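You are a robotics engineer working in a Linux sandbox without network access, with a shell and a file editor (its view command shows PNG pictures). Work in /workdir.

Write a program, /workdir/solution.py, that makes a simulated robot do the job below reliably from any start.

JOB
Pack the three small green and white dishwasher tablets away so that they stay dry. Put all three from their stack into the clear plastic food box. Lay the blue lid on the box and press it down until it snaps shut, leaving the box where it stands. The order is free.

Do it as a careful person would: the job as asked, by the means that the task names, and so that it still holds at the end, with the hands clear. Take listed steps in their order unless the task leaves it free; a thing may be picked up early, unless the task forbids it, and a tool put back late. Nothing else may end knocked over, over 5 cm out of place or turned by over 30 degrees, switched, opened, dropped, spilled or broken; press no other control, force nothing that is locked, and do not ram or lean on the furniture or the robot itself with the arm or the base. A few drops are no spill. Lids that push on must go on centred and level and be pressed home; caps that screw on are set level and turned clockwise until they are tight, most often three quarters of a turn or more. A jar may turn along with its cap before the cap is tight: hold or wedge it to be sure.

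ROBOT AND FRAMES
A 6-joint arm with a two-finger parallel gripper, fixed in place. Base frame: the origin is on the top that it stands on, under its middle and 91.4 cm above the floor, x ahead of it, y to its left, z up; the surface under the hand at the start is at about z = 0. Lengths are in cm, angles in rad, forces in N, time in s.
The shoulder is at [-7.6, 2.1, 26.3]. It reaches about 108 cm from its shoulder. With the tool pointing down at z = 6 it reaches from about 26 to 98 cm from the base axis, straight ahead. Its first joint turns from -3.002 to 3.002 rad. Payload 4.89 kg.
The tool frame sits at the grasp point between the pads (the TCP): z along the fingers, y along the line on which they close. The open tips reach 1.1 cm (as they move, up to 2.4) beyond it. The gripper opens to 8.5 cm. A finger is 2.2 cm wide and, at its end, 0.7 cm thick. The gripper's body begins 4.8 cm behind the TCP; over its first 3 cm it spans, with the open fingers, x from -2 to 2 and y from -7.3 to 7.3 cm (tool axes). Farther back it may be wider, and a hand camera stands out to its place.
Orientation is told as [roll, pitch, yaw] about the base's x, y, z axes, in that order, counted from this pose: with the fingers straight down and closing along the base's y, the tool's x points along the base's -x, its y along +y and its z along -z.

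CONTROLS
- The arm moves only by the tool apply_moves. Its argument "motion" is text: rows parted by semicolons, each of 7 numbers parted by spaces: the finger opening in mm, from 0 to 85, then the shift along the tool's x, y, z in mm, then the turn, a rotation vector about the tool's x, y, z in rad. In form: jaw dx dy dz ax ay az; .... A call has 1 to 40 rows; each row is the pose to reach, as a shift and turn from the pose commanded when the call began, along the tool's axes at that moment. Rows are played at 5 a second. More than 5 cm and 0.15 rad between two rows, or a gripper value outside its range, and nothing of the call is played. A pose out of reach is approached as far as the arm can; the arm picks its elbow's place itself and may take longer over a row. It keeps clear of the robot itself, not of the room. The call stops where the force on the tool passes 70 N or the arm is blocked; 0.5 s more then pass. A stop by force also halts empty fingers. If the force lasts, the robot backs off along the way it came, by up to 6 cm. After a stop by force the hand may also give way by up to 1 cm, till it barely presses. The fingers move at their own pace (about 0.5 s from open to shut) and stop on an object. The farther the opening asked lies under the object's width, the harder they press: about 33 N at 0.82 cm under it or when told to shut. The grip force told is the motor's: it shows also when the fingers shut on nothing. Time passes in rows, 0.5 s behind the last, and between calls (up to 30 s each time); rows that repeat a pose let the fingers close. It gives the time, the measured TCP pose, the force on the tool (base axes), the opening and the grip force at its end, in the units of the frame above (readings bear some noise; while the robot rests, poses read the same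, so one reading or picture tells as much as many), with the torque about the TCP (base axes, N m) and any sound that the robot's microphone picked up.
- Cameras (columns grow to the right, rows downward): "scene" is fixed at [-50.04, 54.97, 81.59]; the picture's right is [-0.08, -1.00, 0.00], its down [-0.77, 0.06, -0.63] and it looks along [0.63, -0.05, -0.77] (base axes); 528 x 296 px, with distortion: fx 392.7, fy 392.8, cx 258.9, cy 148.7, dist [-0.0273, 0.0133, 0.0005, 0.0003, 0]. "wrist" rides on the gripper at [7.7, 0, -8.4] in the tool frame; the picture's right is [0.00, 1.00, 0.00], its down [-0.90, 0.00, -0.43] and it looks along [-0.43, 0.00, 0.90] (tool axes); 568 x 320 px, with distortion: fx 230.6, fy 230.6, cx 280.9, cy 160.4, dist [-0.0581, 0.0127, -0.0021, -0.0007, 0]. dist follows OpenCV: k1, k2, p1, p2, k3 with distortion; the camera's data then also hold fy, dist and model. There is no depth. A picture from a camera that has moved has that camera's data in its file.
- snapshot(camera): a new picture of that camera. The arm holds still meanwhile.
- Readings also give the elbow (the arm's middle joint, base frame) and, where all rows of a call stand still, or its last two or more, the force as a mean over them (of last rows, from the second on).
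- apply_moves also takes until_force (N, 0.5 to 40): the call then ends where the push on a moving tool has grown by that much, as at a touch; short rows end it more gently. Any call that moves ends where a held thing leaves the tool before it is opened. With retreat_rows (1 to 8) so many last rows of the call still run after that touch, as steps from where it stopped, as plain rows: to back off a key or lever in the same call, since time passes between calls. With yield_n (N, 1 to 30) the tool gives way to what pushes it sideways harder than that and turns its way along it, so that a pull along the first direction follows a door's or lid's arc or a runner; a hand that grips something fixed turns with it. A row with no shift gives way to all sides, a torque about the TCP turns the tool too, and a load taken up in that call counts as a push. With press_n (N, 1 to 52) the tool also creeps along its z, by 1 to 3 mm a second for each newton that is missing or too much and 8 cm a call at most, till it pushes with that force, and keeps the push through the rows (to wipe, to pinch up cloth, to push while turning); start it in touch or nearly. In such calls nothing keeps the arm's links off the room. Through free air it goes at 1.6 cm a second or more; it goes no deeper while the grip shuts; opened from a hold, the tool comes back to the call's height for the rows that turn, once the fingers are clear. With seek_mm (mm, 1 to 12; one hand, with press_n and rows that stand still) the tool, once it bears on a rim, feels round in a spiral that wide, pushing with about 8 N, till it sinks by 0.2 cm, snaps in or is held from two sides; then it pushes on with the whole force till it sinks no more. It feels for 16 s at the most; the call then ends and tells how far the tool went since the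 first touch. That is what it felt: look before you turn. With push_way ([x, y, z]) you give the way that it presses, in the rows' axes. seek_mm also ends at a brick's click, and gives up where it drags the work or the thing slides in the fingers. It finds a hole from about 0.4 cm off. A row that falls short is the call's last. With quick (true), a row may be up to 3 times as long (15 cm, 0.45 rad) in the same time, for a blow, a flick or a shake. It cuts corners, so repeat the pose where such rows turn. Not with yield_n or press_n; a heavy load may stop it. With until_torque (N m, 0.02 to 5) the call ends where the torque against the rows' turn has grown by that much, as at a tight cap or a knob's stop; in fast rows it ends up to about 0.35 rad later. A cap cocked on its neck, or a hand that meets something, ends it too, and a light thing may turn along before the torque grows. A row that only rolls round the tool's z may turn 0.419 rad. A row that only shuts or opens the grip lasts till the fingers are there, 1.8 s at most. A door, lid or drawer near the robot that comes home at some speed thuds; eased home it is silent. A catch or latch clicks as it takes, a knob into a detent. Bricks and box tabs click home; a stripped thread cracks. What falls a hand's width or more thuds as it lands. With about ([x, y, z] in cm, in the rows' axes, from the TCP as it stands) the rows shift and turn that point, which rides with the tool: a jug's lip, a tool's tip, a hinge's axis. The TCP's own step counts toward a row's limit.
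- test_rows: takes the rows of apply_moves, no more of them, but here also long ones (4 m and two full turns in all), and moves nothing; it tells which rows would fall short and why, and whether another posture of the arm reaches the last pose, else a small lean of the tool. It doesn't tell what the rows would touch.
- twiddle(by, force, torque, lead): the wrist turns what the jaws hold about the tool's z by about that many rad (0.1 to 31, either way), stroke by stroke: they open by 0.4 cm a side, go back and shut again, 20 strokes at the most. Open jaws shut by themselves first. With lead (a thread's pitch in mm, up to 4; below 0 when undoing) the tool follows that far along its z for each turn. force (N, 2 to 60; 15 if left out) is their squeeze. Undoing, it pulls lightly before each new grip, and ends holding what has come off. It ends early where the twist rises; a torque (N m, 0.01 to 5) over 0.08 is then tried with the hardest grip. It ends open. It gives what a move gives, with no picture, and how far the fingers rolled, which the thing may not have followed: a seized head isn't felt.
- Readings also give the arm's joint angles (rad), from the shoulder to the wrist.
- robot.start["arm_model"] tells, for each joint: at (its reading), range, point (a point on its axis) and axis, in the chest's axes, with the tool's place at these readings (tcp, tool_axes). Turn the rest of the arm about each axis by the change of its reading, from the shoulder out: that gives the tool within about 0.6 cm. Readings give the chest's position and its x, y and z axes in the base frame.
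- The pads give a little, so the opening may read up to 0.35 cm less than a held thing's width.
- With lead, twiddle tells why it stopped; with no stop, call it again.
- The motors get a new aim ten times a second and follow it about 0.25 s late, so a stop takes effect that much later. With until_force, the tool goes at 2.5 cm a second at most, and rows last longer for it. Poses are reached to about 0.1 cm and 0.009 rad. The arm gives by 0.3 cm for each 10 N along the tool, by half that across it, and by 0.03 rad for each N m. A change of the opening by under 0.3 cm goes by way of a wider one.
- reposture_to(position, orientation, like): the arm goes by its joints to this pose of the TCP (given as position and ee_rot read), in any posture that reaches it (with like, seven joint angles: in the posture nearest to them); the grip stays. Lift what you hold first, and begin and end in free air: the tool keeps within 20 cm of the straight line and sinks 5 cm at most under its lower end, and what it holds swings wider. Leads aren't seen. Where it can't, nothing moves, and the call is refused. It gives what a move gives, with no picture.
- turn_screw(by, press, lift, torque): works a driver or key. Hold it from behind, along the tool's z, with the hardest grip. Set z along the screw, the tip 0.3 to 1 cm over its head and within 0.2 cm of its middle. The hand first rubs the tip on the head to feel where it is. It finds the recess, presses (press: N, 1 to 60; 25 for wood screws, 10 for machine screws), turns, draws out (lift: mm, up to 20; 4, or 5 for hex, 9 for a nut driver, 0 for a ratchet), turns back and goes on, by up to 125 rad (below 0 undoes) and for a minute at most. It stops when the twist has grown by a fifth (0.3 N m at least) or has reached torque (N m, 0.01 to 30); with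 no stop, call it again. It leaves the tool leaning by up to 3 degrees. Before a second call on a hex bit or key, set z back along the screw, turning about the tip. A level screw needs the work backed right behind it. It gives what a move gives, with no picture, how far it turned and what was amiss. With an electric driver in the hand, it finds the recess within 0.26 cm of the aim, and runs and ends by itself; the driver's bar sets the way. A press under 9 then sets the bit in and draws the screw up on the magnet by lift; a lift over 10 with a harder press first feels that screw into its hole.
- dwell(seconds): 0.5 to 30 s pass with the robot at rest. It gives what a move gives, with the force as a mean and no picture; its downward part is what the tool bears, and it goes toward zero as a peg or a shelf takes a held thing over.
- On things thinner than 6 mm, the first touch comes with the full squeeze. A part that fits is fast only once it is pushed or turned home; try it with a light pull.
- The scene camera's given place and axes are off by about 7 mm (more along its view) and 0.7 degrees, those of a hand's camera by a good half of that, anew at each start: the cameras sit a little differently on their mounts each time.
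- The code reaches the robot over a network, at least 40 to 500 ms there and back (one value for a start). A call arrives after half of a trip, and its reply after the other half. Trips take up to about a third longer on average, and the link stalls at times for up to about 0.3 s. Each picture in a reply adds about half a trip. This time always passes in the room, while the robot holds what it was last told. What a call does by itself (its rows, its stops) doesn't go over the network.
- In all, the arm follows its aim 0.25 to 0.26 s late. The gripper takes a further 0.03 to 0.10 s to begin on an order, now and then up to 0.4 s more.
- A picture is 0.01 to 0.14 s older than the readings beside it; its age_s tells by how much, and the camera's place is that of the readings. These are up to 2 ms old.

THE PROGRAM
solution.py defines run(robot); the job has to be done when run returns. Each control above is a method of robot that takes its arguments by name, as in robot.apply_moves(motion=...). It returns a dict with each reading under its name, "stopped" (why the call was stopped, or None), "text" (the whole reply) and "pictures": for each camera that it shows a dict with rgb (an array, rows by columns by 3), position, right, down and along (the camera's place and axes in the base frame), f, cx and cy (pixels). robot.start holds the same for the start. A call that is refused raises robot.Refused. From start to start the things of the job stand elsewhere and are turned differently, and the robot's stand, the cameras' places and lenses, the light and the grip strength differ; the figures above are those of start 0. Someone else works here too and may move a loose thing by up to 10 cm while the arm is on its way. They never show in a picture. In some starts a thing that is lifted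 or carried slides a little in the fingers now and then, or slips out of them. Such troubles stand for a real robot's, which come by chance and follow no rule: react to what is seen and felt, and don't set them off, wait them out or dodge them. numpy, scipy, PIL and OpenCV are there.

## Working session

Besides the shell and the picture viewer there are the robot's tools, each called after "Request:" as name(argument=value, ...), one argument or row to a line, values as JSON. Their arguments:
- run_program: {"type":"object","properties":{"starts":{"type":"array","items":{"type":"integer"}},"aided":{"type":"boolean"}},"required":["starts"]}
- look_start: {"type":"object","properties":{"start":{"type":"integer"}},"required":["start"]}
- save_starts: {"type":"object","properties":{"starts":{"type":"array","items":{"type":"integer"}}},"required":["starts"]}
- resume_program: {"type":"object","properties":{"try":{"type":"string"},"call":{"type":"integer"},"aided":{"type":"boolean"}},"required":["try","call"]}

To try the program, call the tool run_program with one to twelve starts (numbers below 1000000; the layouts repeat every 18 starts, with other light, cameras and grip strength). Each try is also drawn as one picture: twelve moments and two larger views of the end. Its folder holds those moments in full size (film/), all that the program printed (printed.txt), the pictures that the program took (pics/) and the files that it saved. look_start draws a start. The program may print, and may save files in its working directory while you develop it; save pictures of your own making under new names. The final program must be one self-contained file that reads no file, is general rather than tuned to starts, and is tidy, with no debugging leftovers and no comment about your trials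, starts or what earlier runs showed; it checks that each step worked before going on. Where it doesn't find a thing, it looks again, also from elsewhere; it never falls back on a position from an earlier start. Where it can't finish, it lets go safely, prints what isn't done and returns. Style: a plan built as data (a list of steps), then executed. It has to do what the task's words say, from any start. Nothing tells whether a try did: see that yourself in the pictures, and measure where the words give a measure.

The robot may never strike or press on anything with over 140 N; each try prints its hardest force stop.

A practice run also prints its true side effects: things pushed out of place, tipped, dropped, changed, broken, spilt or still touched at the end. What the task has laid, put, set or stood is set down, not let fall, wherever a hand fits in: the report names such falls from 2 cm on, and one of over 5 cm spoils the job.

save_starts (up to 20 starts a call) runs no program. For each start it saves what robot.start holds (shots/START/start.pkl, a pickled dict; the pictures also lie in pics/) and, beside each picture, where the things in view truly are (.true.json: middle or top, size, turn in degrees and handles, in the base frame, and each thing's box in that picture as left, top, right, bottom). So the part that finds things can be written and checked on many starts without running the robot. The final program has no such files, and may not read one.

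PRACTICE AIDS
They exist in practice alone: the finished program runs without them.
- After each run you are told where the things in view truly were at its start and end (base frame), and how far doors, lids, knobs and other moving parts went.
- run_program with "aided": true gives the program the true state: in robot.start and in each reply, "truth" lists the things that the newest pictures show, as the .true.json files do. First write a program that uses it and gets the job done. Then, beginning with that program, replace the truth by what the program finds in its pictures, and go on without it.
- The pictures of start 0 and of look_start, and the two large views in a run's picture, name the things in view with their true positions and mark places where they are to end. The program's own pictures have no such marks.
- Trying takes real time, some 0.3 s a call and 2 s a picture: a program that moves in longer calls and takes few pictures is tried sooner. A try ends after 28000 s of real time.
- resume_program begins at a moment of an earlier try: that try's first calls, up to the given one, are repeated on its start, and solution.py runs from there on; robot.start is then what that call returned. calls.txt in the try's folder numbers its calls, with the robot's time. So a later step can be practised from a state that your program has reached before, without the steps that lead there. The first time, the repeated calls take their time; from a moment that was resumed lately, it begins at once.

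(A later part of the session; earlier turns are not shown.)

Request:
run_program(
  starts=[4],
  aided=true,
)

```text
start 4: the program ran to its end; ended at 296 s after 236 calls; force stops 0; side effects: none; picture: runs/014_start4/film.png
truly, at the start (base frame, cm): dishwasher tablet middle [4.0, 40.0, 4.0], turned -90.0 degrees; food box top [2.3, 62.2, 0.4], turned -30.0 degrees; dishwasher tablet middle [4.0, 40.0, 2.4], turned -90.0 degrees; dishwasher tablet middle [4.0, 40.0, 0.8], turned -90.0 degrees; food box middle [2.3, 62.2, 3.0], turned -30.0 degrees; dish brush middle [19.5, 27.0, 2.0], turned -87.0 degrees
truly, at the end (base frame, cm): dishwasher tablet middle [4.7, 50.3, 0.8], turned -93.0 degrees; food box top [2.3, 62.2, 0.4], turned -30.0 degrees; dishwasher tablet middle [4.4, 40.1, 2.4], turned -90.0 degrees; dishwasher tablet middle [4.0, 40.0, 0.8], turned -90.0 degrees; food box middle [2.3, 62.2, 3.0], turned -30.0 degrees; dish brush middle [19.5, 27.0, 2.0], turned -87.0 degrees; teacup middle [31.5, 38.5, 3.1], turned 160.0 degrees; dinner plate middle [29.5, 58.5, 1.3], turned -90.0 degrees; mug middle [32.5, 25.0, 4.8], turned 110.0 degrees; dishwasher program dial middle [-7.2, 64.8, -13.7], turned to 0.0 degrees (shut 0.0, open 240.0); dishwasher power button middle [-6.3, 70.8, -14.3], slid to -0.0 (shut 0.0, open 0.2); lid middle [4.0, 83.0, 1.8], turned -90.0 degrees
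truly, parts that move: dishwasher program dial turns from 0 (shut) to 240 (open) degrees: 0 at the start, 0 to 0 on the way, 0 at the end; dishwasher power button slides from 0 (shut) to 2 (open) mm: -0 at the start, -0 to -0 on the way, -0 at the end; kitchen scale tare button slides from 0 (shut) to 2 (open) mm: -0 at the start, -0 to -0 on the way, -0 at the end; end drawer slides from 0 (shut) to 420 (open) mm: 0 at the start, 0 to 0 on the way, 0 at the end; kettle switch turns from 0 (shut) to 14 (open) degrees: 0 at the start, 0 to 0 on the way, 0 at the end; top drawer slides from 0 (shut) to 420 (open) mm: 0 at the start, 0 to 0 on the way, 0 at the end
0 [-0.    0.02 -0.04] t0 [-0.04  0.02  0.04] t0 [-0.01  0.02  0.03] t0 [-0.06 -0.02  0.04] t0 [-0.07 -0.01  0.04] t0
1 [-0.07 -0.02 -0.02] t0 [-0.14  0.05 -0.05] t0 [-0.11  0.04  0.06] t0 [-0.09  0.05 -0.05] t0 [-0.09  0.07 -0.02] t0
2 [ 0.01  0.05 -0.05] t0 [-0.05  0.01 -0.04] t0 [ 0.02 -0.01  0.  ] t0 [-0.02  0.07 -0.04] t0 [-0.   -0.01 -0.05] t0
3 [-0.01  0.09  0.01] t0 [-0.    0.08 -0.07] t0 [-0.03  0.02  0.02] t0 [-0.01  0.05 -0.02] t0 [-0.06  0.05 -0.07] t0
4 [0.   0.06 0.02] t0 [-0.04  0.04 -0.06] t0 [-0.02  0.    0.02] t1 [0.01 0.09 0.04] t0 [ 0.04  0.04 -0.01] t1
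5 [0.   0.1  0.03] t0 [-0.07  0.13  0.34] t2 [-0.12  0.08  0.51] t2 the tablet is no longer in the fingers
6 [-0.05 -0.04  0.02] t0 [-0.09 -0.01  0.04] t0 [-0.06 -0.03  0.04] t0 [ 0.   -0.   -0.02] t0 [-0.03 -0.    0.04] t0
7 [-0.   -0.08  0.04] t0 [-0.07 -0.04  0.02] t0 [-0.05 -0.11 -0.04] t0 [-0.08 -0.12 -0.04] t0 [-0.02 -0.04  0.02] t0
8 [-0.04 -0.1   0.15] t1 [-0.09 -0.04  0.12] t1 [-0.07 -0.12  0.19] t1 [-0.04 -0.04  0.13] t1 [-0.13 -0.08  0.15] t1
9 [-0.1  -0.   -0.03] t0 [-0.07  0.07  0.04] t0 [-0.11  0.09  0.  ] t0 [-0.1   0.03  0.01] t0 [-0.06  0.01  0.03] t0
```

```bash
cd /workdir; cat dev/build.sh; wc -l dev/*.py; cat dev/part2.py
```

```text
#!/bin/sh
cd /workdir
if [ "$1" = final ]; then cat dev/part1.py dev/part2.py > solution.py; else cat dev/part1.py dev/part2.py dev/debug.py $1 > solution.py; fi
python3 -c "import ast;ast.parse(open('solution.py').read())" && python3 -m pyflakes solution.py 2>/dev/null; wc -l solution.py
   55 dev/base.py
   48 dev/debug.py
   24 dev/dl.py
   21 dev/e1.py
   31 dev/e2.py
   36 dev/e3.py
   39 dev/e4.py
   26 dev/e5.py
   25 dev/e6.py
   24 dev/e7.py
   26 dev/e8.py
   46 dev/e9.py
   12 dev/mont.py
  509 dev/part1.py
  594 dev/part2.py
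   14 dev/sheet.py
   28 dev/t1.py
   33 dev/t2.py
   17 dev/t3.py
   33 dev/t4.py
   15 dev/t5.py
   13 dev/t6.py
   12 dev/t7.py
   10 dev/t8.py
   12 dev/t9.py
   52 dev/vis0.py
   27 dev/x1.py
   26 dev/x2.py
 1808 total


# ------------------------------------------------------------------------------------- the arm


class Trouble(Exception):
    """Something is not as it should be. The step in hand may be tried again."""


@dataclass
class Load:
    """What the fingers hold: its pose in the tool's frame, and the tool's pose when it took it."""
    name: str
    pose: np.ndarray
    taken_at: np.ndarray


class Arm:
    """Moves the tool from pose to pose and keeps track of where it is aimed and what it holds."""

    WRIST_RANGE = 2.8
    WRIST_OFFSET = 7.5
    REACH_BY_HEIGHT = ([5, 14, 22, 36], [92.4, 91.6, 90.0, 85.2])
    TRAVEL_HEIGHT = 11.5

    def __init__(self, robot):
        self.robot = robot
        self.reading = robot.start
        self.axis = np.add(robot.start["chest position"], robot.start["arm_model"]["point"][0])[:2]
        self.aim = self.pose
        self.opening = min(self.width, 8.5)
        self.load = self.dropped = None
        self.sounds = ""

    @property
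    def pose(self):
        pose = shift(*self.reading["position"])
        pose[:3, :3] = Rotation.from_euler("xyz", self.reading["ee_rot"]).as_matrix()
        return pose @ DOWN

    @property
    def width(self):
        return self.reading["gripper_width"]

    def outward(self, pose):
        """The frame on the counter under the pose whose x axis points away from the arm's axis."""
        x, y = pose[:2, 3] - self.axis
        return shift(*pose[:2, 3]) @ turn(z=np.arctan2(y, x))

    def distance(self, pose):
        return norm(pose[:2, 3] - self.axis)

    def bearing(self, pose):
        """The first joint's angle with the tool at this pose."""
        return yaw_of(self.outward(pose)) - np.arcsin(self.WRIST_OFFSET / max(self.distance(pose), 10))

    def heading(self, pose):
        """The tool's yaw, counted in such a way that the wrist never has to pass its stop."""
        return self.bearing(pose) + wrap(yaw_of(pose) - self.bearing(pose))

    def overreach(self, pose):
        return max(0.0, self.distance(pose) - np.interp(pose[2, 3], *self.REACH_BY_HEIGHT))

    def within_reach(self, pose):
        return shift(*-self.overreach(pose) * self.outward(pose)[:3, 0]) @ pose

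    def awkwardness(self, pose):
        """Large if the arm can hardly take this pose, otherwise a small measure of the way to it."""
        strain = max(0.0, abs(self.heading(pose) - self.bearing(pose)) - self.WRIST_RANGE)
        way = abs(self.heading(pose) - self.heading(self.aim)) + 0.05 * apart(pose, self.aim)
        return 100 * (strain > 0) + 10 * self.overreach(pose) + 0.1 * way

    def is_near(self, pose, distance, angle):
        off = to_vector(inv(self.aim) @ pose)
        return norm(off[:3]) < distance and norm(off[3:]) < angle

    def path(self, start, goal, step, twist):
        """Poses along the straight line to the goal, at most a step and a twist apart."""
        ends = [np.r_[place_of(pose), self.heading(pose), to_vector(turn(z=-yaw_of(pose)) @ pose @ DOWN)[3:]]
                for pose in (start, goal)]
        change = ends[1] - ends[0]
        count = int(np.ceil(max(norm(change[:3]) / step, (abs(change[3]) + norm(change[4:])) / twist, 1)))
        return [shift(*v[:3]) @ turn(z=v[3]) @ turn(*v[4:]) @ DOWN for v in np.linspace(*ends, count + 1)[1:]]

    def play(self, poses, openings, until_force=None):
        """Runs the rows in one call and tells whether a touch ended it."""
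        rows = [np.r_[10 * opening, to_vector(inv(self.aim) @ pose) * [10, 10, 10, 1, 1, 1]]
                for pose, opening in zip(poses, openings)]
        motion = "; ".join(" ".join(f"{value:.5f}" for value in row) for row in rows)
        guard = {"until_force": until_force} if until_force else {}
        self.reading = self.robot.apply_moves(motion=motion, **guard)
        self.aim, self.opening = poses[-1], openings[-1]
        self.sounds += f" {self.reading.get('heard') or ''}"
        stopped = self.reading["stopped"]
        if stopped or not self.is_near(self.pose, 0.35, 0.03):
            self.aim = self.pose
        lost = "left the tool" in (stopped or "")
        if self.load and (lost or self.width < self.opening + 0.3):
            self.dropped, self.load = self.load, None
            raise Trouble(f"the {self.dropped.name} is no longer in the fingers")
        if lost:
            return self.move(poses[-1], until_force=until_force)
        if stopped and not until_force:
            raise Trouble(f"the arm was {stopped}")
        return bool(stopped)

    def move(self, *goals, step=4.0, twist=0.13, until_force=None):
        """Goes through the goals in straight lines and tells whether a touch ended the move."""
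        poses = [self.aim]
        for goal in goals:
            poses += self.path(poses[-1], goal, step, twist)
        poses = poses[1:] + poses[-1:] * (until_force is None)
        most = 40 if until_force else 22
        for first in range(0, len(poses), most):
            part = poses[first:first + most]
            if self.play(part, [self.opening] * len(part), until_force):
                return True
        return False

    def travel(self, goal):
        """Goes to the goal over the top of the things on the counter."""
        if self.is_near(goal, 1.5, 0.2):
            self.move(goal)
        else:
            low = [pose for pose in (self.aim, goal) if pose[2, 3] < self.TRAVEL_HEIGHT]
            self.move(*[at_height(pose, self.TRAVEL_HEIGHT) for pose in low], goal)

    def rise(self, height):
        if self.aim[2, 3] < height:
            self.move(self.within_reach(at_height(self.aim, height)), step=2)

    def settle(self, tolerance=0.06):
        """Takes up the play in the joints, so that the tool is where it is aimed."""
        goal = self.aim
        for _ in range(3):
            if self.is_near(self.pose, tolerance, 0.006):
                break
            self.aim = goal @ from_vector(0.7 * to_vector(inv(goal) @ self.pose))
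            self.play([goal], [self.opening])

    def set_opening(self, opening):
        if opening != self.opening:
            self.play([self.aim] * 3, [opening] * 3)

    def grasp(self, name, thing, width, opening):
        """Closes the fingers on a thing of this pose and width."""
        self.play([self.aim] * 4, [opening] * 4)
        if abs(self.width - width) > 0.35:
            found = self.width
            self.set_opening(found + 1.0)
            raise Trouble(f"the fingers closed to {found:.1f} cm, not on the {name}")
        self.load = Load(name, inv(self.pose) @ thing, self.pose)

    def release(self):
        """Eases the squeeze and opens just enough to let go."""
        self.load = None
        openings = np.arange(self.width + 0.5, self.opening + 0.3, -0.4)[::-1].tolist()
        openings += openings[-1:] * 2
        self.play([self.aim] * len(openings), openings)


# ------------------------------------------------------------------------------------- the job

SEARCH = [(0, 64, 28), (0, 50, 20), (0, 76, 20), (0.15, 60, 24), (-0.15, 60, 24)]
TIP_OVER_FOOT = 0.5
SLOT_RANGE = 4.3
SLOT_LEAN = 0.2
HOVER_HEIGHT = 10.2
LID_GRIP = shift(y=LID_RIM_WIDTH / 2 - LID_HALF[1], z=tip_reach(LID_RIM_WIDTH) + LID_PANEL + 0.02)
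LID_OPENING = 2.6
LID_ASIDE = shift(y=9.0, z=BOX_HEIGHT + LID_TABS + 2.0)


@dataclass
class Hook:
    """One move of hooking the lid on: a point of the lid goes to a place by the box's rim."""
    point: tuple
    place: tuple
    pitch: float
    roll: float
    step: float = 0.1
    force: float = 1.2

    def lid_pose(self, box):
        return (box @ shift(z=BOX_HEIGHT) @ shift(*self.place) @ turn(x=self.roll) @ turn(y=self.pitch)
                @ inv(shift(*self.point)))


SKIRT_END = (LID_INSIDE_HALF[0], 0, -LID_SKIRT)
SKIRT_SIDE = (0, -LID_INSIDE_HALF[1], -LID_SKIRT)
OVER_THE_END = Hook(SKIRT_END, (8.7, -0.55, 1.8), 0.12, 0.13)
HOOK_ON = [
    Hook(SKIRT_END, (8.7, -0.55, 0.1), 0.12, 0.13, step=0.12),
    Hook(SKIRT_END, (8.0, -0.55, 0.1), 0.12, 0.13, step=0.15, force=3),
    Hook(SKIRT_END, (7.8, -0.55, 0.1), 0.0, 0.13),
    Hook(SKIRT_SIDE, (-0.35, -4.4, -0.5), 0.0, 0.13, step=0.15, force=3),
    Hook(SKIRT_SIDE, (-0.35, -4.2, -0.5), 0.0, 0.0),
]
SEAT = Hook(SKIRT_SIDE, (-0.35, -4.25, -1.3), 0.0, 0.0, step=0.06)


def both_ways(pose):
    return [pose, pose @ turn(z=np.pi)]


def is_seated(lid):
    return abs(lid[2, 3] - BOX_HEIGHT) < 0.4 and tilt_of(lid) < 0.06


class Job:
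    """The steps of the job, with what is known about where the things are."""

    def __init__(self, robot):
        self.robot = robot
        self.arm = Arm(robot)
        self.mount = np.eye(4)
        self.view = self.lid = self.box = self.tablet = None
        self.loose = []
        self.packed = []
        self.unsure = False

    # Looking

    def look(self):
        """A picture from the hand, in which the hand and its load are hidden."""
        picture = self.robot.snapshot(camera="wrist")["pictures"]["wrist"]
        hand, load = self.arm.pose, self.arm.load
        hidden = [transform(hand, part) for part in hand_parts(self.arm.width)]
        if load and load.name == "lid":
            self.measure_held_lid(View(picture, self.mount, hidden))
            hidden.append(transform(hand @ load.pose, LID_OUTSIDE))
        elif load:
            hidden.append(transform(hand @ load.pose, 1.3 * Tablet(load.pose).corners))
        self.view = View(picture, self.mount, hidden)
        return self.view

    def measure_held_lid(self, view):
        hand, load = self.arm.pose, self.arm.load
        found = fit(lid_edges, view, hand @ load.pose, LOOSE, (24, 14, 8, 5, 3, 2, 2))
        if found.match < 0.7 or tilt_of(inv(hand) @ found.pose) > 0.45:
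            self.put_back()
            raise Trouble("the lid sits badly in the fingers")
        load.pose = inv(hand) @ found.pose

    def viewpoints(self, frame, height, ahead):
        """The two poses that have the frame's x axis across the picture, the handier one first."""
        poses = [self.arm.within_reach(side @ DOWN @ shift(x=ahead - CAMERA_OFFSET))
                 for side in both_ways(levelled(frame, height) @ turn(z=np.pi / 2))]
        return sorted(poses, key=self.arm.awkwardness)

    def leads(self):
        """Places that tell in which direction to search, the surest first."""
        yield from (pose for pose in (self.box, self.lid) if pose is not None)
        scene = View(self.robot.snapshot(camera="scene")["pictures"]["scene"])
        yield from lid_leads(scene)
        for _ in range(4):
            view = self.look()
            yield from lid_leads(view) + [tablet.pose for tablet in find_upright_tablets(view)]
            around = self.arm.aim @ turn(z=np.pi / 2)
            self.arm.move(min(around, around @ turn(z=0.7), key=self.arm.awkwardness))

    def lookouts(self, last):
        """Poses from which to search. Each place is viewed from both sides, in case of glare."""
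        if last is not None:
            yield from self.viewpoints(self.arm.outward(last), height=22, ahead=9)
        tried = []
        for lead in self.leads():
            bearing = yaw_of(self.arm.outward(lead))
            if all(abs(wrap(bearing - other)) > 0.25 for other in tried):
                tried.append(bearing)
                for swing, distance, height in SEARCH:
                    frame = shift(*self.arm.axis) @ turn(z=bearing + swing) @ shift(x=distance)
                    yield from self.viewpoints(frame, height, ahead=0.3 * height + 1.5)
            if self.lid is not None:
                return

    def locate(self, name, last, find, close_view):
        """Finds a thing, and returns once it has been seen from the close view that belongs to it."""
        direct = [] if last is None or self.unsure else [close_view(last)]
        for viewpoint in chain(direct, self.lookouts(last)):
            for _ in range(4):
                self.arm.travel(self.arm.within_reach(viewpoint))
                found = find(self.look())
                if found is None:
                    break
                viewpoint = close_view(found)
                if self.arm.is_near(self.arm.within_reach(viewpoint), 1.5, 0.2):
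                    self.unsure = False
                    return found
        raise Trouble(f"the {name} was not found")

    def see_lid(self, view):
        lid = find_lid(view)
        if lid is not None and abs(lid[2, 3] - LID_TABS) < 0.5 and tilt_of(lid) < 0.06:
            lid = fit(lid_edges, view, levelled(lid, LID_TABS), STANDING, (5, 3, 2)).pose
        if lid is not None:
            self.lid = lid
        return lid

    def see_box(self, view):
        box = None if self.box is None else refit_box(view, self.box)
        if box is None:
            box = find_box(view)
        if box is not None:
            self.box = box if self.box is None else facing_like(box, self.box)
            return self.box
        return None

    def is_in_box(self, tablet):
        return gap_to(place_of(tablet.pose), self.box, *BOX_HALF) < -1.2

    def see_tablet(self, view):
        """The pose of the tablet to take next: the top one of those nearest to the last one seen."""
        self.see_box(view)
        upright = find_upright_tablets(view)
        self.loose = [tablet for tablet in upright if not self.is_in_box(tablet)]
        if not self.loose:
            self.loose = [tablet for tablet in find_toppled_tablets(view, upright)
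                          if not self.is_in_box(tablet) and apart(tablet.pose, self.box) < 35]
        if not self.loose:
            return None
        near = self.box if self.tablet is None else self.tablet.pose
        self.tablet = min(self.loose, key=lambda tablet: apart(tablet.pose, near) - 3 * tablet.foot)
        return self.tablet.pose

    def box_view(self, box):
        return self.viewpoints(box, height=12.5, ahead=3.2)[0]

    def check_box(self):
        """Looks into the box and notes the tablets in it, in the box's frame."""
        self.locate("box", self.box, self.see_box, self.box_view)
        seen = find_upright_tablets(self.view)
        inside = [Tablet(inv(self.box) @ tablet.pose, tablet.size) for tablet in seen if self.is_in_box(tablet)]
        if len(inside) >= len(self.packed):
            self.packed = inside
        outside = [tablet for tablet in seen if not self.is_in_box(tablet)]
        if self.tablet is None and outside:
            self.tablet = min(outside, key=lambda tablet: apart(tablet.pose, self.box))

    def line_up_camera(self):
        """Measures how the hand's camera sits on its mount, by viewing the lid from two sides."""
        def high_view(lid):
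            return self.viewpoints(self.arm.outward(lid) @ shift(x=-7), height=22, ahead=8)[0]
        lid = self.locate("lid", self.lid, self.see_lid, high_view)
        views = [self.view]
        for pose in self.viewpoints(self.arm.outward(lid), height=self.arm.TRAVEL_HEIGHT, ahead=5):
            self.arm.travel(pose)
            views.append(self.look())
        self.arm.travel(high_view(lid))
        views.append(self.look())
        mount, lid, misfit = calibrate(views, levelled(lid, LID_TABS))
        if misfit > 0.7:
            raise Trouble("the pictures of the lid do not agree")
        self.mount, self.lid = mount, lid

    # The tablets

    def tablet_grip(self):
        """The grip on the chosen tablet that keeps best clear of its neighbours, and its width."""
        tablet = self.tablet
        obstacles = [(self.box, *BOX_HALF, BOX_HEIGHT), (self.lid, *LID_HALF, self.lid[2, 3] + 0.8)]
        obstacles += [(other.pose, other.size[0] / 2, other.size[1] / 2, other.foot + other.size[2])
                      for other in self.loose if other is not tablet]
        options = []
        for quarter, lean in product(range(4), (0, 0.25, -0.25, 0.5, -0.5)):
            width = tablet.size[1 - quarter % 2]
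            tips = at_height(tablet.pose, tablet.foot + TIP_OVER_FOOT + 1.1 * abs(np.sin(lean)))
            grip = tips @ turn(z=quarter * np.pi / 2) @ DOWN @ turn(y=lean) @ shift(z=-tip_reach(width))
            gap = room(transform(grip, hand_points(width + 1.6)), obstacles)
            cost = 10 * max(0.0, 0.6 - gap) + 2 * (quarter % 2) + 4 * abs(lean) + self.arm.awkwardness(grip)
            options.append((cost, grip, width))
        return min(options, key=lambda option: option[0])[1:]

    @staticmethod
    def backed_off(grip, height):
        """The pose on the grip's line of approach at this height."""
        return grip @ shift(z=(height - grip[2, 3]) / grip[2, 2])

    def pick_up_tablet(self):
        def hover(_):
            return self.backed_off(self.tablet_grip()[0], HOVER_HEIGHT)
        self.arm.set_opening(TABLET_SIZE[1] + 1.6)
        self.locate("next tablet", self.tablet and self.tablet.pose, self.see_tablet, hover)
        self.tablet.rest_on_pile()
        grip, width = self.tablet_grip()
        self.arm.set_opening(width + 1.6)
        self.arm.move(self.backed_off(grip, HOVER_HEIGHT))
        self.arm.settle(0.12)
        if self.arm.move(grip, step=0.4, until_force=3):
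            self.arm.move(self.backed_off(grip, HOVER_HEIGHT), step=2)
            raise Trouble("the hand met something on its way to the tablet")
        self.arm.settle(0.15)
        self.arm.grasp("tablet", self.tablet.pose, width, opening=width - 0.75)
        self.arm.move(self.backed_off(grip, self.arm.TRAVEL_HEIGHT), step=2)

    def free_slot(self):
        """The place along the box that leaves the fingers most room; the ends are filled first."""
        half = self.arm.width / 2 + 1.0
        outline = np.vstack([np.linspace((x, -1.8, 0), (x, 1.8, 0), 7) for x in np.linspace(-half, half, 9)])
        obstacles = [(tablet.pose, tablet.size[0] / 2, tablet.size[1] / 2, BOX_HEIGHT) for tablet in self.packed]
        farthest = SLOT_RANGE - max(0.0, self.arm.width - TABLET_SIZE[1]) / 2
        return max(np.linspace(-farthest, farthest, 41),
                   key=lambda x: min(room(outline + [x, 0, 0], obstacles), 1.5) + 0.01 * abs(x))

    def put_in_box(self):
        """Sets the tablet down. At the ends the hand leans inwards, to keep its knuckles off the rim."""
        self.check_box()
        slot = self.free_slot()
        frame = self.box @ shift(x=slot, z=BOX_FLOOR + TIP_OVER_FOOT) @ turn(y=-SLOT_LEAN * slot / SLOT_RANGE)
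        down = min((side @ DOWN @ shift(z=-tip_reach(self.arm.width))
                    for side in both_ways(frame @ turn(z=np.pi / 2))), key=self.arm.awkwardness)
        above = self.backed_off(down, self.arm.TRAVEL_HEIGHT)
        self.arm.travel(above)
        self.arm.settle(0.12)
        touched = (self.arm.move(down @ shift(z=-1.3), step=0.4, until_force=3)
                   or self.arm.move(down @ shift(z=0.5), step=0.08, until_force=1.5))
        if not touched or self.arm.pose[2, 3] > down[2, 3] + TABLET_SIZE[2] + 1.0:
            self.arm.move(above, step=2)
            raise Trouble("the tablet did not come down on the floor of the box")
        tablet = Tablet(inv(self.box) @ self.arm.pose @ self.arm.load.pose, self.tablet.size)
        self.arm.release()
        self.packed.append(tablet)
        self.arm.move(self.backed_off(self.arm.aim, self.arm.TRAVEL_HEIGHT), step=1.5)

    def pack_tablet(self, count):
        if not self.arm.load:
            self.check_box()
            if len(self.packed) >= count:
                return
            self.pick_up_tablet()
        self.put_in_box()

    # The lid

    def lid_place(self, box, held, origin):
        """The box's frame for hooking on, chosen so that the lid comes from the side where it lay."""
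        def cost(frame):
            return self.arm.awkwardness(frame @ LID_ASIDE @ inv(held)) + 0.3 * apart(frame @ LID_ASIDE, origin)
        frame = min(both_ways(box), key=cost)
        return frame, cost(frame)

    def lid_grip(self, lid):
        """The lid's frame, turned so that the best side to pinch lies at -y, and the tool's pose there."""
        options = []
        for frame, hand in product(both_ways(lid), both_ways(LID_GRIP)):
            grip = frame @ hand @ DOWN
            gap = room(transform(grip, hand_points(LID_OPENING)), [(self.box, *BOX_HALF, BOX_HEIGHT - 0.3)])
            cost = (20 * max(0.0, 0.6 - gap) + self.arm.awkwardness(grip)
                    + self.lid_place(self.box, inv(hand @ DOWN), lid)[1])
            options.append((cost, frame, grip))
        return min(options, key=lambda option: option[0])[1:]

    def pick_up_lid(self):
        def hover(lid):
            top = transform(lid, LID_OUTSIDE)[:, 2].max()
            return self.backed_off(self.lid_grip(lid)[1], max(HOVER_HEIGHT, top + 5))
        self.arm.set_opening(LID_OPENING)
        lid = self.locate("lid", self.lid, self.see_lid, hover)
        frame, grip = self.lid_grip(lid)
        above = hover(lid)
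        self.arm.move(above)
        if self.arm.move(grip @ shift(z=-0.3), step=0.4, until_force=3):
            self.arm.move(above, step=2)
            raise Trouble("the hand met something on its way to the lid")
        self.arm.settle()
        self.arm.move(grip)
        self.arm.settle()
        self.arm.grasp("lid", frame, LID_RIM_WIDTH, opening=0.0)
        self.lift_lid()

    def lift_lid(self):
        rise = max(2.5, LID_ASIDE[2, 3] - (self.arm.aim @ self.arm.load.pose)[2, 3])
        self.arm.move(shift(z=rise) @ self.arm.aim, step=1)

    def hook_lid_on(self):
        load = self.arm.load

        def aside(box):
            return self.lid_place(box, load.pose, load.taken_at)[0] @ LID_ASIDE @ inv(load.pose)

        def follow(hook):
            goal = hook.lid_pose(box) @ inv(load.pose)
            touched = self.arm.move(goal, step=hook.step, twist=0.011, until_force=hook.force)
            return touched, self.arm.pose[2, 3] - goal[2, 3]
        box = self.lid_place(self.locate("box", self.box, self.see_box, aside), load.pose, load.taken_at)[0]
        start = OVER_THE_END.lid_pose(box) @ inv(load.pose)
        self.arm.move(shift(z=0.8) @ start, start, step=2, twist=0.08)
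        self.arm.settle()
        hooked = all(follow(hook)[1] < 0.6 for hook in HOOK_ON) and follow(SEAT)[0]
        if hooked:
            self.look()
        if not (hooked and is_seated(self.arm.pose @ load.pose)):
            self.lift_lid()
            raise Trouble("the lid did not come down over the box's rim")
        self.lid = self.arm.pose @ load.pose
        self.arm.release()
        self.arm.move(shift(z=5) @ self.arm.aim, step=1.5)

    def lay_lid(self):
        if not self.arm.load:
            self.pick_up_lid()
        self.arm.sounds = ""
        self.hook_lid_on()

    def check_lid(self):
        """Finds the lid from right over its middle and tells whether it sits on the box."""
        def over(lid):
            return self.viewpoints(lid, height=15, ahead=6)[0]
        return is_seated(self.locate("lid", self.lid, self.see_lid, over))

    def press_lid(self):
        if self.arm.load or not self.check_lid():
            self.lay_lid()
            raise Trouble("the lid had to be laid on again")
        self.arm.set_opening(0.0)
        for along, force in ((0, 20), (0, 35), (5, 30), (-5, 30)):
            tips = levelled(self.lid, BOX_HEIGHT + LID_PANEL) @ shift(x=along)
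            touch = min((side @ DOWN @ shift(z=-tip_reach(0)) for side in both_ways(tips @ turn(z=np.pi / 2))),
                        key=self.arm.awkwardness)
            self.arm.move(shift(z=1.5) @ touch, shift(z=0.6) @ touch, step=2)
            self.arm.move(shift(z=-1.8) @ touch, step=0.07, until_force=force)
            self.arm.move(shift(z=1.5) @ touch, step=1)
            if "snap" in self.arm.sounds:
                break
        if "snap" not in self.arm.sounds:
            raise Trouble("no snap was heard")
        if not self.check_lid():
            raise Trouble("the lid does not sit level on the box")

    # Ending

    def put_back(self):
        """Sets the load down where it was taken from."""
        place = self.arm.load.taken_at
        self.arm.travel(self.backed_off(place, max(self.arm.aim[2, 3], self.arm.TRAVEL_HEIGHT)))
        if not self.arm.move(shift(z=1) @ place, step=0.4, until_force=2):
            self.arm.move(shift(z=-0.3) @ place, step=0.1, until_force=1.5)
        self.arm.release()
        self.arm.move(self.backed_off(self.arm.aim, self.arm.aim[2, 3] + 6), step=1.5)

    def recover(self):
        """After a mishap an empty hand backs away, and the next search begins from high up."""
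        if not self.arm.load:
            self.unsure = True
            self.arm.rise(20)

    def withdraw(self):
        if self.arm.load:
            self.put_back()
        self.arm.rise(25)


# ------------------------------------------------------------------------------------ the plan


@dataclass
class Step:
    goal: str
    act: Callable
    tries: int


def make_plan(job):
    return [
        Step("find the lid and line up the hand's camera on it", job.line_up_camera, 4),
        *[Step(f"put tablet {count} of {TABLETS} into the box", partial(job.pack_tablet, count), 6)
          for count in range(1, TABLETS + 1)],
        Step("lay the lid on the box", job.lay_lid, 8),
        Step("press the lid until it snaps shut", job.press_lid, 4),
    ]


def carry_out(step, job):
    for attempt in range(step.tries):
        try:
            if attempt:
                job.recover()
            step.act()
        except (Trouble, job.robot.Refused) as trouble:
            print(f"While trying to {step.goal}: {trouble}.")
        else:
            return True
    return False


def run(robot):
    job = Job(robot)
    plan = make_plan(job)
    while plan and carry_out(plan[0], job):
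        plan.pop(0)
    last = Step("let go and move the hand clear", job.withdraw, 3)
    if not carry_out(last, job):
        plan.append(last)
    print("Not done: " + "; ".join(step.goal for step in plan) if plan else "The tablets are packed and the lid is shut.")
```

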